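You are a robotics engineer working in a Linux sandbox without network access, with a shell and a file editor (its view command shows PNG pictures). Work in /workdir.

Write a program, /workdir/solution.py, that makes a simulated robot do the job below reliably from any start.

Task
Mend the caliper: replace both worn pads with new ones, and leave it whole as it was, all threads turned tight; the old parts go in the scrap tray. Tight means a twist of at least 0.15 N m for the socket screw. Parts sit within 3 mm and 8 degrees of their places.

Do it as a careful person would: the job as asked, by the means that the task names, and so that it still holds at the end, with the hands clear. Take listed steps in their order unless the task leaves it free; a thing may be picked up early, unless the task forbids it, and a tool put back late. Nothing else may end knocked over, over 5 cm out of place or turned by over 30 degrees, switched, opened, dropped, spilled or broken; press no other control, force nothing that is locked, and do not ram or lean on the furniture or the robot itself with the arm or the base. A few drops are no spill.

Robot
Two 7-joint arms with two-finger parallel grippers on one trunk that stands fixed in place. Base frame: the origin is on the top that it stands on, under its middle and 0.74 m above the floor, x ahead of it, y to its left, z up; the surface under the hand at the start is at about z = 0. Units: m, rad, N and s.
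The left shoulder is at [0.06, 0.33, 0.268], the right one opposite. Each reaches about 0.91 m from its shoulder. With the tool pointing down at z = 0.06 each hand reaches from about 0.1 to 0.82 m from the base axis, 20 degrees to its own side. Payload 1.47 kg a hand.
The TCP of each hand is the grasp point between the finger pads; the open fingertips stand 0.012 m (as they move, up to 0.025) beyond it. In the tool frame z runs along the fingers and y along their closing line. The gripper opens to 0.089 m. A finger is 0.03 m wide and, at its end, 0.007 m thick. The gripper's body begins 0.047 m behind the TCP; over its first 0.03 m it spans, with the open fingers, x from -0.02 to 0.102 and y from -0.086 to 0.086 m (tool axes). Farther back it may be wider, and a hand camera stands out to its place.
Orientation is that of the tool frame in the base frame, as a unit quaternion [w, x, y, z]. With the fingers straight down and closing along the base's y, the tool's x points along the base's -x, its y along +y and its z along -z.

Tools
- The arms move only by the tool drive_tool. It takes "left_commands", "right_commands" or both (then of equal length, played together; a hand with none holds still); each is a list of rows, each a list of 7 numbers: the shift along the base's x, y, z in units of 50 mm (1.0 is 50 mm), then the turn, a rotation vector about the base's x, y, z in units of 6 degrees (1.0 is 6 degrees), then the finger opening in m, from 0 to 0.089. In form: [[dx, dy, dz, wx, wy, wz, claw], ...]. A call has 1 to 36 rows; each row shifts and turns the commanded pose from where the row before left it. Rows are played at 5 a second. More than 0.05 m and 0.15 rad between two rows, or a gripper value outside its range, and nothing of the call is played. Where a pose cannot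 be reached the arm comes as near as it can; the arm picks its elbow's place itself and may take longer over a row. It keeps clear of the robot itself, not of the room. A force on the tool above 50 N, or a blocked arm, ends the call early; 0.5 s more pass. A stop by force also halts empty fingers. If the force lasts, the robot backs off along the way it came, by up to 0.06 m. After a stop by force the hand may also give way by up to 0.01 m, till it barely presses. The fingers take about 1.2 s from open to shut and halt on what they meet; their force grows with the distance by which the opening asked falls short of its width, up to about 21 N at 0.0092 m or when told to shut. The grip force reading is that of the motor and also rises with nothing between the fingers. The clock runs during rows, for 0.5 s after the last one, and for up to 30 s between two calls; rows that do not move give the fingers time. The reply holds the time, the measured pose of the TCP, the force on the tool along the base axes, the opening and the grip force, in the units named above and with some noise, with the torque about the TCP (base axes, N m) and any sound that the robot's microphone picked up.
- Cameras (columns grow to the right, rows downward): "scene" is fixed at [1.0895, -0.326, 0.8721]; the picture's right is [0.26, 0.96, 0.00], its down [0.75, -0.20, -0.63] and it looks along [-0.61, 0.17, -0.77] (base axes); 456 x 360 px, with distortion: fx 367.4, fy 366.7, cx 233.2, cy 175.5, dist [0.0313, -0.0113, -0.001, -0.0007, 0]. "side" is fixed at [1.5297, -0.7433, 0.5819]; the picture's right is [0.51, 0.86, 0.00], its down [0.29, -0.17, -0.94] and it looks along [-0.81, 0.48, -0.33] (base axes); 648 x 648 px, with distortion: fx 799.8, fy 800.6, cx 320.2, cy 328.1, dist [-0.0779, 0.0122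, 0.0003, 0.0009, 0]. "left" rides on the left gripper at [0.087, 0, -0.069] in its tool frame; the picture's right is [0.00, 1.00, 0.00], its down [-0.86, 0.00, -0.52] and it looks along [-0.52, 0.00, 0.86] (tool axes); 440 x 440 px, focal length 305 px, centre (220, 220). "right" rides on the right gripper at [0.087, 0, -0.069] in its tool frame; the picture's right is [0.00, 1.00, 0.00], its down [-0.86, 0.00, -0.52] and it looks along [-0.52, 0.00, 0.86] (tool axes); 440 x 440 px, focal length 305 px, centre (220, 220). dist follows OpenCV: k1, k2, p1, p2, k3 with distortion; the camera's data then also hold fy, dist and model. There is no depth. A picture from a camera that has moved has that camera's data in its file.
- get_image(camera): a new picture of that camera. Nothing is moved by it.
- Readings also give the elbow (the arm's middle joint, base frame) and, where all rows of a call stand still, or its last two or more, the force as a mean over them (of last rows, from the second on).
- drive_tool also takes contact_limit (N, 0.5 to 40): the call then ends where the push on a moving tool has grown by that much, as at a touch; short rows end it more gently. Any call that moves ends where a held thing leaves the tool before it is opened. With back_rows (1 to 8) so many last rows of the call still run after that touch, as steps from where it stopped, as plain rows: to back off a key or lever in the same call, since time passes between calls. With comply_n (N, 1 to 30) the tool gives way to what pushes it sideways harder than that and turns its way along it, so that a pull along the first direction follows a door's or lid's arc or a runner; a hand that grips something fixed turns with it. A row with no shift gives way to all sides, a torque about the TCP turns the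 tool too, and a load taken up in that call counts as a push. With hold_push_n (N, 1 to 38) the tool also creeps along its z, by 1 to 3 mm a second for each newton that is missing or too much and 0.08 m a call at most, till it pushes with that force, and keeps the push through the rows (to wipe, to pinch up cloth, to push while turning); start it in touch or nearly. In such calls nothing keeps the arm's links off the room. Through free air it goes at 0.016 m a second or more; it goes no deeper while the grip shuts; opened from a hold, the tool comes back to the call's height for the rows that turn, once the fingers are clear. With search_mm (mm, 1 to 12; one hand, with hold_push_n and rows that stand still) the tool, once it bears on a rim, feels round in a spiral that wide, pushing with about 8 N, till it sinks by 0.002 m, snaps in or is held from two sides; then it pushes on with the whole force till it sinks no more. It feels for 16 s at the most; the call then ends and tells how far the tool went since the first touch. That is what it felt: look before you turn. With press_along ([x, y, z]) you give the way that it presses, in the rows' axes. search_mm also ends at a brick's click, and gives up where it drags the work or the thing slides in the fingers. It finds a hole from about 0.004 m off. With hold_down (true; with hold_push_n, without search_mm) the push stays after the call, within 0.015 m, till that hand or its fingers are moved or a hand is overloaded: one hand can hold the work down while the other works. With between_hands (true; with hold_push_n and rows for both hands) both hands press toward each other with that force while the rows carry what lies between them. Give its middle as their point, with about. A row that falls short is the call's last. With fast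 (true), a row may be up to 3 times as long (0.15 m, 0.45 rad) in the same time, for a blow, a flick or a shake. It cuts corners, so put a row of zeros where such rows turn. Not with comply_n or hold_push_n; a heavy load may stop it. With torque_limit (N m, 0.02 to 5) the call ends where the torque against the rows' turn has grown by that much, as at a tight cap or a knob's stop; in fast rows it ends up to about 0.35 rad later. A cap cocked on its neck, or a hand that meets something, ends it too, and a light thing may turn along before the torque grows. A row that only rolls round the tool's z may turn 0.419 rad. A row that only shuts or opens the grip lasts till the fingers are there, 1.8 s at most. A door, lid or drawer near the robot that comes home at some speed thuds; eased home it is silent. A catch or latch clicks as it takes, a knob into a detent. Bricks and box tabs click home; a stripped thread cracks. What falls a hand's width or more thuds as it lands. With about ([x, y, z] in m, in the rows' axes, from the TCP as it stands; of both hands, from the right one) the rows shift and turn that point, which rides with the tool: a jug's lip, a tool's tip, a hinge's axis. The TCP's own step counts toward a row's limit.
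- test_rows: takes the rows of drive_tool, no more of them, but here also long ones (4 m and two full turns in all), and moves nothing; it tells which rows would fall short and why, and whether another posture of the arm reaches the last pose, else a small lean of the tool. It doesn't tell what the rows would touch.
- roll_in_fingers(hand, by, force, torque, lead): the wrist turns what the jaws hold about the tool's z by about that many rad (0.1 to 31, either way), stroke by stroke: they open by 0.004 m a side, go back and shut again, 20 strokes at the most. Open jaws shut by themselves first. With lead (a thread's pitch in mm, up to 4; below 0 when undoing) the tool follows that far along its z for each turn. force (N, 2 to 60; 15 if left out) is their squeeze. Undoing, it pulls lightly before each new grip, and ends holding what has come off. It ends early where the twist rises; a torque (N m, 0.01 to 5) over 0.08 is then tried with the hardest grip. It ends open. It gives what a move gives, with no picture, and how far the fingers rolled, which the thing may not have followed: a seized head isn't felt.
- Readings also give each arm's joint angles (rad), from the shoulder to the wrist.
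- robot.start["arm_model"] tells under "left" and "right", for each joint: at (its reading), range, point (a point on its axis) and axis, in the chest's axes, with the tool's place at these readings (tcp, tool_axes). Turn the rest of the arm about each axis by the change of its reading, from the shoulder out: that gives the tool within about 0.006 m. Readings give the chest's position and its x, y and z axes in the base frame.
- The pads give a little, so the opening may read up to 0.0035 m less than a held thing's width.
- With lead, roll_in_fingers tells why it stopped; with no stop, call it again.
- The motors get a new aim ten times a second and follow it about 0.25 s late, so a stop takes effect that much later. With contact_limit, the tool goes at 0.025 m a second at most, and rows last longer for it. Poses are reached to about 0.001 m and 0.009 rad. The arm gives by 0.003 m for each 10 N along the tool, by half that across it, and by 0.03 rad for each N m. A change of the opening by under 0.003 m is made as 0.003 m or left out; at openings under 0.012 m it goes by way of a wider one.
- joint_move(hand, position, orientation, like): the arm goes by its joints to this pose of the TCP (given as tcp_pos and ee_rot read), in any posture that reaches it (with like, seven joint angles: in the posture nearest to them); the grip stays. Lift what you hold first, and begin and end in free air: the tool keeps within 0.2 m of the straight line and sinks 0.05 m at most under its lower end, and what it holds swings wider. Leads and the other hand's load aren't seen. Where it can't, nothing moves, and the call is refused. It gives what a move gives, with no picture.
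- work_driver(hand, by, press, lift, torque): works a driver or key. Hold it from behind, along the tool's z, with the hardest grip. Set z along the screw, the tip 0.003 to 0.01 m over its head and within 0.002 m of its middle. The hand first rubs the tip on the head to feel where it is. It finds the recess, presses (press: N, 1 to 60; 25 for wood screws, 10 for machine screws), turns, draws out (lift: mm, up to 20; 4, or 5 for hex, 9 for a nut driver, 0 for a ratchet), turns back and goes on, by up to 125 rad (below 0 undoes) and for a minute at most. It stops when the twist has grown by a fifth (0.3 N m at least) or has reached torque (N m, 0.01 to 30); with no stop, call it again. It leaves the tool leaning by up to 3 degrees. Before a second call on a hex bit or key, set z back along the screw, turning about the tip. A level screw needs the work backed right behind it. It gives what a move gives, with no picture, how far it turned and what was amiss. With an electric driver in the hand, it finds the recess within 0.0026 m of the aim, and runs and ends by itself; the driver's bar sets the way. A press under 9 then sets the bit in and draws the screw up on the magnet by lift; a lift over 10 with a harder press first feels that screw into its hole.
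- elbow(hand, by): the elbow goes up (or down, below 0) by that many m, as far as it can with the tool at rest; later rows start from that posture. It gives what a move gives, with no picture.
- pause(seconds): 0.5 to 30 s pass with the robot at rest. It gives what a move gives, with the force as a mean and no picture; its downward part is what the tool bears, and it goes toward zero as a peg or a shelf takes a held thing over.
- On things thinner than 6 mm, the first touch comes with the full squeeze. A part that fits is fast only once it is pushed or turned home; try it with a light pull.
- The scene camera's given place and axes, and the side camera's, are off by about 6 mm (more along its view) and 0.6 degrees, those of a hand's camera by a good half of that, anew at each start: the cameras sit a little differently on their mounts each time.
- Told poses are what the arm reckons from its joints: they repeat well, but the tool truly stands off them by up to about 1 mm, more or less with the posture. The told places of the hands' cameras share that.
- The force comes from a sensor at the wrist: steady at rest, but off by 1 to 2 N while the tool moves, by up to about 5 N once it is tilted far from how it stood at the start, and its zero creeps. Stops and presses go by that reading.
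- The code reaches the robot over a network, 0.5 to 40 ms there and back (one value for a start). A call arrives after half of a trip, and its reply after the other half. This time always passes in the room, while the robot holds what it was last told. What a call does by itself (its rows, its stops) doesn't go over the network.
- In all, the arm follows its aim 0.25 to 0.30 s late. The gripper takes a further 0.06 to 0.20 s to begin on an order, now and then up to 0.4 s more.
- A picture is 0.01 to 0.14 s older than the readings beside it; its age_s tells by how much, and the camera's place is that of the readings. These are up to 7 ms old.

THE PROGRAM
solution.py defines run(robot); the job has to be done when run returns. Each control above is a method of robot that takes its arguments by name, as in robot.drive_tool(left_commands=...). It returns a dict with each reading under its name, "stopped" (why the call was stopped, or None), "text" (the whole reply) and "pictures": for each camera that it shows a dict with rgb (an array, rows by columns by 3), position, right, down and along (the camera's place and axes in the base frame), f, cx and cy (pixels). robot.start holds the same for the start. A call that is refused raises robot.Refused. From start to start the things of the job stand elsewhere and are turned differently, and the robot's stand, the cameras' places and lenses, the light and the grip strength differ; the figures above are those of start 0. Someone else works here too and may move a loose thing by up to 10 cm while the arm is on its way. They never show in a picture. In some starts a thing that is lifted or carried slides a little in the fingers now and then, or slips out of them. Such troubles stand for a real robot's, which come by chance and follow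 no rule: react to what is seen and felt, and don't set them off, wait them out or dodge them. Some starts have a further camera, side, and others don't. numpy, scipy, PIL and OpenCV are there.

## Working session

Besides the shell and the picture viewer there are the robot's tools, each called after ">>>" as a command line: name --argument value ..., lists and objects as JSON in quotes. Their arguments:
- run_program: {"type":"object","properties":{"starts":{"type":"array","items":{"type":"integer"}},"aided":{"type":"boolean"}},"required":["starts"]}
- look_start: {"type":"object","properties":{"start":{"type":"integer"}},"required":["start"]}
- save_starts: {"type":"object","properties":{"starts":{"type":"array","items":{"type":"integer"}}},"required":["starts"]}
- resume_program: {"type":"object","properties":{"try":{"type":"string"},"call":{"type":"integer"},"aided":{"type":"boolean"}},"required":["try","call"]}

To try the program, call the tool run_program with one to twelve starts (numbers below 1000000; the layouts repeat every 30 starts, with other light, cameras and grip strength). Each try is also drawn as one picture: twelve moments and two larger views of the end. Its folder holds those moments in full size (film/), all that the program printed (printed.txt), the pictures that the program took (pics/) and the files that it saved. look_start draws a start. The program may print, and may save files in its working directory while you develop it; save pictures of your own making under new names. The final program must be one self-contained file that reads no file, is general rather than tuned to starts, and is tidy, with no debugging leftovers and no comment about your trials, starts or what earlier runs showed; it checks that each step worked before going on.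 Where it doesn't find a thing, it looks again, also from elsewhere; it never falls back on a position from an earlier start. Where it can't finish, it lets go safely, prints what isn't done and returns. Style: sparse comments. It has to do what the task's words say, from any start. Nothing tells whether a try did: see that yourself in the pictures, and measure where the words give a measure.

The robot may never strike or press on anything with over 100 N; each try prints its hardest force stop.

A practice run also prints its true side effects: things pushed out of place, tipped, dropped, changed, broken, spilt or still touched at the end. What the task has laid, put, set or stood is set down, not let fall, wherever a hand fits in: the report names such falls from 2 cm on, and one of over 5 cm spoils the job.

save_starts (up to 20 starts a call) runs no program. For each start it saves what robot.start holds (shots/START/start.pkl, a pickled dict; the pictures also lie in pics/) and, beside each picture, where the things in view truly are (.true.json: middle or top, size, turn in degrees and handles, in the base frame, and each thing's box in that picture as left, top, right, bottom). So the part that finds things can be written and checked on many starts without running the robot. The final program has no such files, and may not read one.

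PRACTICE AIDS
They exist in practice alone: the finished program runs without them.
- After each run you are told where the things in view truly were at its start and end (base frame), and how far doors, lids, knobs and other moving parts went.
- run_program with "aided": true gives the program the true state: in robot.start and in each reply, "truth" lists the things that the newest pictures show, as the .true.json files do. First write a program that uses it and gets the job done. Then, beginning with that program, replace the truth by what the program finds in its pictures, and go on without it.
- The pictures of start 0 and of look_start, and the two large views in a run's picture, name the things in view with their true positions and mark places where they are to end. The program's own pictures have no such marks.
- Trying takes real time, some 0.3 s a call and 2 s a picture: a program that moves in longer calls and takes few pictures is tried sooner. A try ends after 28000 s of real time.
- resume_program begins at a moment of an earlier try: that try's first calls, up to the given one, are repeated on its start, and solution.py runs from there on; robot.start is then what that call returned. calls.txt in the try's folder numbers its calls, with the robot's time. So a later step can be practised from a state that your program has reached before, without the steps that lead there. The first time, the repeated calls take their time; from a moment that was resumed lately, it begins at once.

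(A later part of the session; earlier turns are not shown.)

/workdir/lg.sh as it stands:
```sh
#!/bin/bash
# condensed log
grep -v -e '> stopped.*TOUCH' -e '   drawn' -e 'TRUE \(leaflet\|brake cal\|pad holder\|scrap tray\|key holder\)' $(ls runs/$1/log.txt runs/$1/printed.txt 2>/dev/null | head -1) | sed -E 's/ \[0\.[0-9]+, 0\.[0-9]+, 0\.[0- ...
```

```bash
cd /workdir && ./lg.sh 042_start160 200 | awk '{k=substr($1,2)+0} (k>=355 && k<=400) || (k>=495 && k<=700)' | grep -v -e "TRUE \(new\|pad\|retain\|socket\)" -e poised -e settle -e BINDS.True -e "locate holder" -e "inspect key" -e "spot key"| cut -c1-150 | head -120
```

```text
[356 670s] inspect worn pad 1 0.798 [ 0.3 0.4 0.3 0.5 -1. 1.4]
[363 679s] gripped 0.03 [-0.5 0.1 0.7 3.1 0.7 -2.3] [ 0.26 -0.25 0.41]
[367 688s] <drive_tool> right hand out of reach, approached as far as the arm can: row 20 (row 20: the arm would meet the other arm; short by 0.015 m 
[367 688s] TROUBLE the arm fell short of its place
[368 688s] <drive_tool> right hand out of reach, approached as far as the arm can: row 1 (row 1: the arm would meet the other arm; short by 0.009 m an
[369 692s] set_down the arm fell short of its place
[370 694s] <drive_tool> right hand out of reach, approached as far as the arm can: row 5 (row 5: the arm would meet the other arm; short by 0.006 m an
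[370 694s] TROUBLE the worn pad 1 has slipped out of the fingers
[371 695s] <drive_tool> right hand out of reach, approached as far as the arm can: row 1 (row 1: the arm would meet the other arm; short by 0.009 m an
[373 698s] <drive_tool> right hand out of reach, approached as far as the arm can: row 1 (row 1: the arm would meet the other arm; short by 0.033 m an
[375 700s] TRUE worn pad [0.276, 0.019, 0.009] 34.0
[379 705s] spot worn pad 1 [(0.0, 0.0), (0.28, 0.16), (1.24, 0.74), (0.17, 0.06), (0.98, 0.54), (1.23, 0.73), (1.03, 0.58), (0.05, 0.0), (0.68, 0.17)]
[385 716s] spot worn pad 1 [(0.0, 0.0), (0.4, 0.25), (1.28, 0.69), (0.12, 0.09), (0.94, 0.44), (0.24, 0.26), (1.27, 0.68), (1.01, 0.49), (0.05, 0.0), 
[385 716s] hunt worn pad 1 1.2833 0.6898 None [0.2761 0.0177 0.0086] [[0.83, 0.56, 0.0], [0.0, -0.0, -1.0], [-0.56, 0.83, -0.0]]
[385 716s] STATE 7
[385 716s] ===== 7 scrap worn pad 2
[385 716s] take worn pad 2 0.03 [-0. -0.17 -0.98] [0.2458 0.0591 0.0071]
[388 723s] inspect worn pad 2 0.8257 [-0.2 -0.1 0.2 -7.9 7.1 0.1]
[391 727s] gripped 0.03 [ 0.5 -0.4 0. -0. 1.6 -1.2] [ 0.27 -0.13 0.37]
[394 735s] <drive_tool> right hand out of reach, approached as far as the arm can: row 20 (row 20: the arm would meet the other arm; short by 0.009 m 
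[395 736s] <drive_tool> right hand out of reach, approached as far as the arm can: row 2 (row 2: the arm would meet the other arm; short by 0.01 m and
[395 736s] TROUBLE the arm fell short of its place
[398 745s] TRUE worn pad [0.217, 0.096, 0.084] 38.0
[398 745s] gauge worn pad 2 0.6579 [ 0.1 -0.1 -0.2 -0.9 -4.9 1.8] 0.03
[398 745s] locate tray 0.8958 [ 4.4 -3.5 -0.7 -1.1 -0.5 -29.8]
[496 878s] inspect bar 0.8542 [ 0.8 0.7 0.8 8.7 -3.5 -0.2]
[496 878s] fitted bar [ 0.8 1.1 0.8 8.2 -2.1 -2.2]
[496 878s] STATE 13
[496 878s] ===== 13 tighten screw 1
[496 878s] take key 0.018 [ 0. 0. -1.] [ 0.7263 -0.4883 0.0068]
[504 890s] gripped 0.0176 [-0.2 0.3 0.6 0.5 0. 0.7] [ 0.47 -0.23 0.27]
[506 893s] <drive_tool> heard: thud | stopped in row 3 (right hand): the held thing left the tool; the commanded pose is now the measured one
[506 893s] TROUBLE the key has slipped out of the fingers
[510 898s] TRUE hex key [0.628, -0.375, 0.009] -128.0
[520 914s] hunt key 1.3614 0.5971 None [ 0.6277 -0.3758 0.0073] [[0.6, 0.8, 0.0], [-0.06, 0.04, 1.0], [0.79, -0.6, 0.07]]
[520 914s] take key 0.07 [-0. -1. -0.07] [ 0.3637 -0.1653 0.0033]
[523 921s] locate key 0.5541 [ 0.1 -0.2 -0.4 1.7 1.7 -0.3]
[525 922s] locate key 0.5959 [-0.4 0.4 -0.4 1.9 2. -2. ]
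[528 927s] gripped 0.07 [ 0.7 -0.4 -0.8 2.6 -5.7 2.8] [ 0.2 -0.25 0.29]
[531 930s] TRUE hex key [0.627, -0.375, 0.099] -128.0
[531 930s] gauge wide -4 0.6667 0.7597 [-1. 0.8 7. 53.6 71. -2.9]
[531 930s] gauge key 0.7597 [ 1.3 -0. 7. 0.3 -89. -2.6] 0.07
[531 930s] SLID
[533 935s] TRUE hex key [0.507, -0.341, 0.059] -98.0
[533 935s] gauge key 0.7132 [ 0.3 -0.3 -0.6 -6.5 -5.4 -1.6] 0.07
[536 942s] lowered key -0.0025 None [ 2.1 -0.8 1.5] [-0.3 -0.5 -2.5 1.2 -1.5 -0.9]
[538 945s] TROUBLE the key had to be left to tip over
[542 952s] TRUE hex key [0.557, -0.351, 0.048] -99.0
[552 970s] hunt key 1.7233 0.8289 None [ 0.5556 -0.3514 0.0474] [[-0.16, -0.99, 0.0], [-0.99, 0.16, -0.0], [0.0, -0.0, -1.0]]
[552 970s] take key 0.07 [-0. -0.5 0.87] [ 0.4454 -0.2616 0.095 ]
[555 976s] locate key 0.5965 [-0.2 -0.3 -0.3 -0.2 0.4 -0.5]
[557 977s] locate key 0.6348 [-0. 0.3 -0.1 4.2 -0.5 0.4]
[560 981s] missed Tc 0.0788 [ -0.8 0.2 -20.3 2.2 2.1 -1.4] [ 1.2 -0.5 1.5]
[563 984s] take key 0.07 [-0. -0.5 0.87] [ 0.4454 -0.2616 0.095 ]
[565 986s] locate key 0.6435 [ 0.4 -0.2 -0.2 -1.4 -0. -0.6]
[567 987s] locate key 0.687 [-0.2 -0. -0.2 1.7 -0.3 0.9]
[571 992s] missed Tc 0.0788 [ -0.9 -0.4 -20.7 -2.7 -1.7 1.8] [ 1.2 -0.1 0.5]
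[574 994s] take key 0.07 [-0. -0.5 0.87] [ 0.4454 -0.2616 0.095 ]
[576 997s] locate key 0.7043 [ 0.4 0.6 -0.3 -1.8 0.7 2.6]
[578 998s] locate key 0.713 [ 0.3 -0. 0.1 0.8 -0.3 -1.8]
[580 1001s] missed Tc 0.0788 [ -1. 0.4 -17.4 -3.7 -1.3 2.6] [ 0.5 -0.7 0.5]
[583 1004s] take key 0.07 [ 0. -0.67 0.74] [ 0.4454 -0.2616 0.095 ]
[585 1008s] TRUE hex key [0.558, -0.35, 0.048] -99.0
[585 1008s] locate key 0.8661 [ 0. 0.1 -0.2 -1.8 -0.2 2.1]
[587 1009s] locate key 0.7207 [-0. 0.3 -0.3 0.9 -0.3 1. ]
[589 1014s] gripped 0.07 [-0.2 0. -0. 2.3 -3.7 -0.9] [ 1.08 -0.64 -0.72]
[592 1017s] TRUE hex key [0.557, -0.35, 0.138] -99.0
[592 1017s] gauge key 0.7558 [ 0.8 0.7 -2.1 -2.6 8.1 3.3] 0.07
[592 1017s] SLID
[595 1021s] TRUE hex key [0.447, -0.262, 0.083] -159.0
[595 1021s] gauge key 0.7529 [ 0. 0.1 1.9 0.4 5.7 -0.7] 0.07
[595 1021s] SLID
[597 1028s] lowered key -0.0014 T [ 0.4 -0.3 -0.5] [ 0.4 -0.3 -1.4 2.7 -1.9 -0.1]
[599 1030s] take key 0.07 [ 0. -0.5 0.87] [ 0.3854 -0.0416 0.095 ]
[601 1033s] locate key 0.7391 [ 0.3 0.3 -0. -0.1 1.6 -4.7]
[603 1034s] locate key 0.7391 [ 0. -0. 0.1 -0.2 -0.1 3.3]
[605 1036s] missed Tc 0.0792 [ -0.7 0. -19.8 0.7 -0.1 1. ] [ 1. -0.3 1.2]
[608 1039s] take key 0.07 [-0. 0.5 0.87] [ 0.3854 -0.0416 0.095 ]
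[612 1048s] TRUE hex key [0.448, -0.261, 0.048] -159.0
[612 1048s] locate key 0.6579 [ 1.1 0.5 -0. 0.7 -1.7 0.9]
[614 1049s] locate key 0.7304 [-0.3 0. -0.2 -0.4 1.6 -3.3]
[615 1051s] missed Tc 0.0792 [ -0.2 0.4 -19.8 0.1 3.1 0. ] [ 0. -0.7 2.2]
[618 1054s] take key 0.07 [ 0. -0.5 0.87] [ 0.3854 -0.0416 0.095 ]
[622 1062s] locate key 0.6696 [ 0.4 -0.5 0.1 -0.2 0.1 3.4]
[624 1064s] locate key 0.713 [-0.1 -0.3 0.1 0.3 -1. -1.2]
[625 1065s] missed Tc 0.0792 [ -1. -0.4 -19.7 -0.8 0.4 1.9] [ 0.7 -0.6 0.3]
[628 1068s] take key 0.07 [-0. 0.67 0.74] [ 0.3854 -0.0416 0.095 ]
[632 1077s] TRUE hex key [0.449, -0.26, 0.048] -159.0
[632 1077s] locate key 0.8482 [ 1.2 0.9 -0.1 -0.5 1.9 1.3]
[634 1078s] locate key 0.6306 [ 0.3 -0.1 -0.2 -0.4 2. -7.4]
[636 1082s] gripped 0.07 [ 0.4 0.2 -0. 4. -3.2 -0.8] [0.41 0.24 0.16]
[639 1085s] TRUE hex key [0.449, -0.26, 0.138] -159.0
[639 1085s] gauge key 0.7765 [ 1.9 0.9 -2.1 -6.1 17.8 -3. ] 0.07
[639 1085s] SLID
[643 1095s] TRUE hex key [0.387, -0.04, 0.081] 21.0
[643 1095s] gauge key 0.6395 [-0.1 -0.3 -1.4 3.7 -5.1 1.8] 0.07
[646 1103s] lowered key -0.0017 T [ 0.5 -0.5 -0.2] [ 0.2 0.1 -1.7 -0.6 -1.3 3.3]
[648 1105s] take key 0.018 [-0. 0. 1.] [ 0.4454 -0.2616 0.095 ]
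[651 1112s] TRUE hex key [0.386, -0.041, 0.048] 21.0
[651 1112s] locate key 0.7744 [ 0.6 -0.3 0.4 2.2 -1.1 2.6]
[653 1113s] locate key 0.6864 [ 0.1 0.1 -0.1 2. 1.1 -4.1]
[654 1115s] missed Tc 0.0267 [ -0.6 -0.1 -14.1 -1.1 0.9 -2.7] [-0.4 -0.6 0.5]
[657 1118s] take key 0.07 [ 0. -0.5 0.87] [ 0.3854 -0.2016 0.095 ]
[660 1125s] TRUE hex key [0.386, -0.04, 0.048] 21.0
[660 1125s] locate key 0.6 [-0.5 0.6 -0.1 0.3 -0.3 9. ]
[662 1126s] locate key 0.6957 [ 0.1 -0.1 -0.1 -0.5 -0.1 -0.7]
[664 1129s] missed Tc 0.0792 [ 0.5 0. -19.5 3.2 3.1 1. ] [-0.2 -0.3 1.3]
[667 1131s] take key 0.07 [-0. 0.5 0.87] [ 0.3854 -0.2016 0.095 ]
[671 1141s] TRUE hex key [0.387, -0.04, 0.048] 21.0
[671 1141s] locate key 0.6174 [ 0.5 0.1 0. -0.3 0.6 6.2]
[673 1142s] locate key 0.7544 [ 0.3 -0.4 -0.1 -0. 1.2 -0.4]
[674 1144s] missed Tc 0.0792 [ 0.4 -0.3 -20.1 -1.7 1.8 -1. ] [ 0. -0.6 0.5]
[677 1146s] take key 0.018 [-0. 0. 1.] [ 0.4454 -0.2616 0.095 ]
[680 1153s] locate key 0.7164 [ 0.6 0.7 0.4 0.8 -1.8 -5.7]
[682 1154s] locate key 0.6847 [-0.1 -0. 0.1 1.1 0.5 -1.4]
[683 1156s] missed Tc 0.0267 [ -0.2 0.7 -15.4 0.6 -1. -3.9] [-0.5 -0.5 0.2]
[686 1159s] take key 0.018 [-0. 0. 1.] [ 0.4454 -0.2616 0.095 ]
[688 1162s] TRUE hex key [0.388, -0.039, 0.048] 21.0
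[688 1162s] locate key 0.7519 [ 0.6 0.5 0.3 0.5 -0.8 2.5]
[690 1163s] locate key 0.7265 [ 0.3 0.1 -0.2 0.7 -0.1 -2.3]
```

```bash
cd /workdir && ls && wc -l src/* && cat src/10_head.py src/20_shapes.py
```

```text
P0.pkl
base0.py
base1.py
build.py
dev.py
devtail.py
e1.py
e2.py
e3.py
e4.py
e5.py
e6.py
e7.py
e8.py
e_tmp.py
ed.py
final_v1.py
g1.py
g2.py
g3.py
g4.py
g5.py
g6.py
geo.py
lg.sh
lib.py
m1.txt
m2.txt
mk.sh
mock.py
mont.py
p1.py
p10.py
p11.py
p12.py
p13.py
p14.py
p15.py
p16.py
p17.py
p18.py
p19.py
p2.py
p3.py
p4.py
p5.py
p6.py
p7.py
p8.py
p9.py
pic.py
pics
runs
shots
solution.py
src
src_v1
src_v2
src_v3
src_v4
src_v5
st.py
start0
summ.py
t1.py
t10.py
t11.py
t12.py
t13.py
t14.py
t15.py
t16.py
t17.py
t18.py
t19.py
t2.py
t20.py
t21.py
t22.py
t23.py
t24.py
t25.py
t26.py
t3.py
t4.py
t5.py
t6.py
t7.py
t8.py
t9.py
th.sh
v
x1.py
  118 src/10_head.py
  167 src/20_shapes.py
  242 src/30_vision.py
  185 src/40_arm.py
  273 src/50_bench.py
  265 src/60_handling.py
  221 src/65_keeping.py
  204 src/70_screws.py
  143 src/80_job.py
 1818 total
"""Replaces both brake pads of a caliper: screws, bar, springs and pads out, then all back in."""
import copy
import itertools
from collections import namedtuple
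from contextlib import suppress
from functools import cache, cached_property, partial

import cv2
import numpy as np
from scipy.optimize import least_squares
from scipy.spatial.transform import Rotation

X, Y, Z = np.eye(3)
MM = 0.001
rad = np.radians
norm = np.linalg.norm


# ---------------------------------------------------------------- poses

def turn(vector):
    return cv2.Rodrigues(np.asarray(vector, float))[0]


def turn_of(R):
    return Rotation.from_matrix(R[:3, :3]).as_rotvec()


def pose(p=(0, 0, 0), R=None):
    T = np.eye(4)
    T[:3, 3] = p
    if R is not None:
        T[:3, :3] = R
    return T


def spin(vector):
    return pose(R=turn(vector))


def flat(x, y, yaw, z=0.0):
    return pose((x, y, z), turn(Z * yaw))


def inv(T):
    return pose(-T[:3, :3].T @ T[:3, 3], T[:3, :3].T)


def at(T, points):
    return np.asarray(points, float) @ T[:3, :3].T + T[:3, 3]


def yaw_of(T):
    return np.arctan2(T[1, 0], T[0, 0])


def wrap(angle):
    return (angle + np.pi) % (2 * np.pi) - np.pi


def nudged(T, twist):
    """T shifted by twist[:3] and turned by twist[3:] about its own origin, in the outer axes."""
    return pose(T[:3, 3] + twist[:3], turn(twist[3:]) @ T[:3, :3])


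def gap_between(A, B):
    return np.r_[B[:3, 3] - A[:3, 3], turn_of(B[:3, :3] @ A[:3, :3].T)]


def raised(T, height):
    return pose(Z * height) @ T


def upright(T):
    return T[2, 2] > np.cos(rad(12))


DOWN = np.diag([-1.0, 1.0, -1.0, 1.0])
CORNERS = np.array(list(itertools.product((-1, 1), repeat=3)))


def box(x0, x1, y0, y1, z0, z1):
    """A box from its bounds in mm, as (pose of its middle, half sizes)."""
    lo, hi = np.array([x0, y0, z0]) * MM, np.array([x1, y1, z1]) * MM
    return pose((lo + hi) / 2), np.abs(hi - lo) / 2


def placed(T, boxes):
    return [(T @ B, half) for B, half in boxes]


def grown(boxes, margin):
    return [(B, half + margin) for B, half in boxes]


def in_boxes(boxes, points):
    """The points in each box's own frame (box, axis, point), and the boxes' half sizes."""
    frames, halves = (np.array(column) for column in zip(*boxes))
    back = frames[:, :3, :3].transpose(0, 2, 1)
    return back @ np.transpose(points) - back @ frames[:, :3, 3:], halves[..., None]


def clearance(balls, boxes):
    """The least gap between any of the balls (x, y, z, radius) and any of the boxes."""
    points, halves = in_boxes(boxes, balls[:, :3])
    d = np.abs(points) - halves
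    return (norm(np.maximum(d, 0), axis=1) + np.minimum(d.max(1), 0) - balls[:, 3]).min()


def hidden(eye, points, boxes):
    """Which points lie behind one of the boxes, seen from eye."""
    local, halves = in_boxes(boxes, np.vstack([eye, points]))
    eye, rays = local[..., :1], local[..., 1:] - local[..., :1] + 1e-12
    halves = np.maximum(halves - 0.6 * MM, 0.1 * MM)
    a, b = (-halves - eye) / rays, (halves - eye) / rays
    near, far = np.minimum(a, b).max(1), np.maximum(a, b).min(1)
    return ((near < far) & (near < 1) & (far > 0)).any(0)


# ---------------------------------------------------------------- shapes (mm)

def line(a, b, count, aside=0.0):
    """Points on a straight edge, each with the edge's direction and how far aside it shows, from wherever it is seen."""
    a, b = np.array(a, float), np.array(b, float)
    along = (b - a) / norm(b - a)
    return np.c_[np.linspace(a + 1.2 * along, b - 1.2 * along, count), np.tile(np.r_[along, aside], (count, 1))]


def rod(bottom, top, radius, count):
    return np.vstack([line((0, 0, bottom), (0, 0, top), count, aside) for aside in (-radius, radius)])


def outline(corners, counts):
    return np.vstack([line(a, b, n) for a, b, n in zip(corners, corners[1:], counts) if n])


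def frame(x, y, z, nx, ny):
    return outline([(-x, -y, z), (x, -y, z), (x, y, z), (-x, y, z), (-x, -y, z)], (nx, ny, nx, ny))


def ring(x, y, z, radius, count=16):
    c, s = np.cos(np.arange(count) * 2 * np.pi / count), np.sin(np.arange(count) * 2 * np.pi / count)
    return np.c_[x + radius * c, y + radius * s, z + 0 * c, -s, c, 0 * c, 0 * c]


def mirrored(axes, *edges):
    edges = np.vstack(edges)
    for axis in axes:
        edges = np.vstack([edges, edges * (1 - 2 * (np.arange(7) % 3 == 'xy'.index(axis)))])
    return edges


def twinned(axes, *blocks):
    blocks = list(blocks)
    for k in (2 * 'xy'.index(axis) for axis in axes):
        blocks += [b[:k] + (-b[k + 1], -b[k]) + b[k + 2:] for b in blocks if b[k] != -b[k + 1]]
    return blocks


# bounds of hue (degrees), saturation and brightness against the bench's
TINTS = {
    'red': ((-8, 10), (0.42, 2), (0.15, 9)),
    'orange': ((13, 26), (0.55, 2), (0.5, 9)),
    'yellow': ((38, 56), (0.45, 2), (0.6, 9)),
    'wood': ((25, 37), (0.3, 0.65), (0.3, 9)),
    'brown': ((11, 25), (0.42, 0.75), (0.15, 1.05)),
    'blue': ((212, 240), (0.35, 2), (0.12, 9)),
    'slate': ((195, 235), (0.08, 0.4), (0.15, 0.8)),
    'black': ((-99, 399), (-1, 0.3), (-1, 0.62)),
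    'white': ((-99, 399), (-1, 0.14), (1.1, 9)),
}
TINT = {name: k for k, name in enumerate(TINTS)}


class Shape:
    """Boxes for clearance and hiding, sharp edges for fitting and coloured dots for searching."""

    def __init__(self, blocks, edges, pitch=8.0):
        self.boxes = [box(*b[:6]) for b in blocks]
        self.edges = np.vstack(edges) * [MM, MM, MM, 1, 1, 1, MM]
        self.corners = np.vstack([at(B, CORNERS * half) for B, half in self.boxes])
        self.middle = (self.corners.min(0) + self.corners.max(0)) / 2
        dots = [np.zeros((0, 4))]
        for b in (b for b in blocks if len(b) > 6):
            lo, hi = np.array(b[0:6:2], float), np.array(b[1:6:2], float)
            counts = np.maximum(np.round((hi - lo) / pitch), 1).astype(int)
            grid = [l + (h - l) * (np.arange(n) + 0.5) / n for l, h, n in zip(lo, hi, counts)]
            for axis, bound in itertools.product(range(3), (lo, hi)):
                face = grid[:axis] + [[bound[axis]]] + grid[axis + 1:]
                dots.append(list(itertools.product(*face, [TINT[b[6]]])))
        dots = np.vstack(dots)
        self.dots, self.tints = dots[:, :3] * MM, dots[:, 3].astype(int)

    def joined(self, other, T):
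        """This shape with another one standing at T in it."""
        both = copy.copy(self)
        both.boxes = self.boxes + placed(T, other.boxes)
        moved = np.c_[at(T, other.edges[:, :3]), other.edges[:, 3:6] @ T[:3, :3].T, other.edges[:, 6]]
        both.edges = np.vstack([self.edges, moved])
        both.dots, both.tints = np.vstack([self.dots, at(T, other.dots)]), np.r_[self.tints, other.tints]
        return both

    def lying(self, angle):
        """The pose in which it rests with its middle over the origin, tipped about its x by that many degrees."""
        T = spin(X * rad(angle)) @ pose(-self.middle)
        return raised(T, -at(T, self.corners)[:, 2].min())


def pad_shape(tint, lining):
    """Origin under the middle of the back plate; the lining faces +y."""
    plate = outline([(0, 2.5, 68), (15, 2.5, 68), (15, 2.5, 52), (52, 2.5, 52), (52, 2.5, 0), (0, 2.5, 0)],
                    (5, 4, 10, 12, 10))
    return Shape(
        [(-52, 52, -2.5, 2.5, 0, 52, tint), (-15, 15, -2.5, 2.5, 52, 68, tint), (-42, 42, 2.5, lining, 3, 49)],
        [mirrored('xy', plate),
         mirrored('x', outline([(1, lining, 49), (42.2, lining, 49), (42.2, lining, 3), (1, lining, 3)], (8, 6, 4)))], 5.0)


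# x runs along the pads and y along the bar; the origin is on the bench
CALIPER = Shape(
    twinned('xy', (-127, 127, -80, 80, 0, 6, 'slate'), (-96, 96, -58, 58, 6, 36, 'slate'),
            (-81, 81, 30, 49, 30, 84.5, 'red'), (55, 81, -30, 30, 30, 84.5, 'red'),
            (20, 52, 49, 68, 42, 74, 'red'), (-17, 17, 45, 76, 45, 108.8, 'red'),
            (14, 17, 45, 76, 108.8, 114.6), (-17, 17, 73, 76, 108.8, 114.6),
            (43.2, 54.6, -20.3, 20.3, 40, 85.3), (-43, 43, -9, 9, 30, 72), (66, 76, 33, 43, 84, 100)),
    [mirrored('x', outline([(43.2, -20.3, 85.3), (54.6, -20.3, 85.3), (54.6, 20.3, 85.3), (43.2, 20.3, 85.3),
                            (43.2, -20.3, 85.3)], (5, 14, 5, 14)), line((81.7, -36, 84.1), (81.7, 36, 84.1), 16)),
     mirrored('xy', line((20, 49.5, 84.1), (68, 49.5, 84.1), 10), line((17, 46, 114.6), (17, 74, 114.6), 10)),
     mirrored('y', line((-50, 29.7, 85.1), (50, 29.7, 85.1), 20), line((-13, 76, 114.6), (13, 76, 114.6), 10),
              ring(0, 58, 108.8, 4.7))], 14.0)
BAR = Shape(
    twinned('y', (-12, 12, -71, 71, 0, 11.3, 'black'), (-12, 12, -32, 32, 11.3, 19.5, 'black'),
            (-12, 12, 32, 37, 11.3, 15.4)),
    [mirrored('xy', outline([(0, 32.1, 19.5), (12, 32.1, 19.5), (12, 0, 19.5)], (4, 10)),
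              outline([(0, 42, 11.3), (12, 42, 11.3), (12, 71, 11.3), (0, 71, 11.3)], (4, 8, 4)),
              outline([(12, 0, 0), (12, 71, 0), (0, 71, 0)], (12, 4)))])
SCREW = Shape(
    [(-4.6, 4.6, -4.6, 4.6, 0, 8), (-1, 1, -6.4, 6.4, 0, 8), (-2.8, 2.8, -2.8, 2.8, -20, 0)],
    [ring(0, 0, 8, 6.4, 20), ring(0, 0, 0, 6.4, 12), rod(0, 8, 6.4, 3), rod(-20, 0, 3.9, 8)])
SPRING = Shape(
    twinned('x', (-17.6, 17.6, -5.2, 5.2, 0, 18), (17.6, 40, -6.6, 6.6, -0.4, 1.2)),
    [frame(17.6, 5.25, 18, 10, 4), mirrored('y', line((-17, 5.25, 0), (17, 5.25, 0), 6)),
     mirrored('xy', outline([(17.6, 5.25, 18), (17.6, 5.25, 1.2), (17.6, 6.6, 1.2), (40.1, 6.6, 1.2), (40.1, 0, 1.2)],
                            (5, 0, 7, 3)))])
WORN_PAD, NEW_PAD = pad_shape('brown', 7.5), pad_shape('blue', 13.8)
# origin at the tip; the handle lies along x
KEY = Shape(
    [(-34.5, 34.5, -5, 5, 79, 90), (-31, 31, -8.8, 8.8, 79, 90, 'yellow'), (-31, 31, -5, 5, 75, 95, 'yellow'),
     (-2.6, 2.6, -2.6, 2.6, 0, 75)],
    [frame(31.3, 5.05, 95, 18, 6), rod(1, 60, 3.25, 14),
     mirrored('y', line((-31, 9, 90.4), (31, 9, 90.4), 16), line((-31, 9, 78.7), (31, 9, 78.7), 10),
              line((-31, 5, 74.6), (31, 5, 74.6), 10)),
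     mirrored('x', line((35, -5, 90.4), (35, 5, 90.4), 6), line((35, -5, 78.7), (35, 5, 78.7), 6),
              line((3, -2.3, 0), (3, 2.3, 0), 6))], 6.0)
HOLDER = Shape(
    [(-65.8, 65.8, -24.9, 24.9, 0, 35.8, 'wood')],
    [frame(65.9, 25, 35.8, 20, 10), frame(65.9, 25, 0, 12, 6),
     ring(-35, 0, 35.8, 5.1, 12), ring(11.4, 0, 35.8, 5.4, 12), ring(47.2, 0, 35.8, 5.4, 12)], 12.0)
RACK = Shape(
    twinned('xy', (-66, 66, 34.7, 48, 0, 25.8, 'wood'), (-66, 66, -14.7, 14.7, 0, 25.8, 'wood'),
            (54.3, 66, 14.7, 34.7, 0, 25.8, 'wood'), (-66, 66, -48, 48, 0, 5.8)),
    [frame(66.1, 48.1, 25.8, 20, 16), frame(66.1, 48.1, 0, 12, 10),
     mirrored('y', frame(54.3, 10, 25.8, 14, 5) + [0, 24.7, 0, 0, 0, 0, 0])], 12.0)
TRAY = Shape(
    twinned('xy', (-85, 85, -85, 85, 0, 4, 'orange'), (-85, 85, 80, 85, 4, 30, 'orange'),
            (80, 85, -80, 80, 4, 30, 'orange')),
    [frame(85, 85, 30, 20, 20), frame(85, 85, 0, 12, 12)], 22.0)
BOARD = Shape(
    [(-210, 210, 0, 4, 0, 302), (-190, -115, 0, 0, 158, 178, 'red'), (-75, 25, 0, 0, 25, 52, 'red'),
     (72, 88, 0, 0, 25, 95, 'red'), (165, 180, 0, 0, 25, 95, 'red'), (30, 200, 0, 0, 275, 295, 'white'),
     (-200, 200, 0, 0, 132, 148, 'white'), (42, 66, 0, 0, 10, 120, 'white'), (186, 206, 0, 0, 10, 120, 'white')],
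    [outline([(-210, 0, 0), (210, 0, 0), (210, 0, 302), (-210, 0, 302), (-210, 0, 0)], (30, 24, 30, 24))], 14.0)
LEAFLET = Shape([(-210, 210, -92, 96, 0, 2), (-3, 3, -20, 80, 0, 120)],
                [line((-210, -92, 0), (210, -92, 0), 2)]).joined(
    BOARD, pose((0, -0.096, 0.003), turn(X * -0.524)))

BAR_SEAT = pose((0, 0, 0.109))
SCREWS_IN_BAR = [pose((0, s * 0.058, 0.011)) for s in (-1, 1)]
SCREW_SEATS = [raised(BAR_SEAT @ T, 0.0075) for T in SCREWS_IN_BAR]
LOOSE_HEADS = [box(*b) for b in twinned('y', (-8, 8, 50, 66, 11, 30))]
SPRING_SEATS = [pose((0, s * 0.0241, 0.09)) for s in (-1, 1)]
PAD_SEATS = [flat(0, -0.0243, 0, 0.038), flat(0, 0.0243, np.pi, 0.038)]
NEW_PAD_SEATS = [T @ pose(Y * -0.4 * MM) for T in PAD_SEATS]
PADS_IN_RACK = [pose((0, s * 0.0247 - 0.00625, 0.0058), turn(X * -0.075)) for s in (-1, 1)]
KEY_IN_HOLDER = flat(-0.035, 0, np.pi / 2, 0.006)
```

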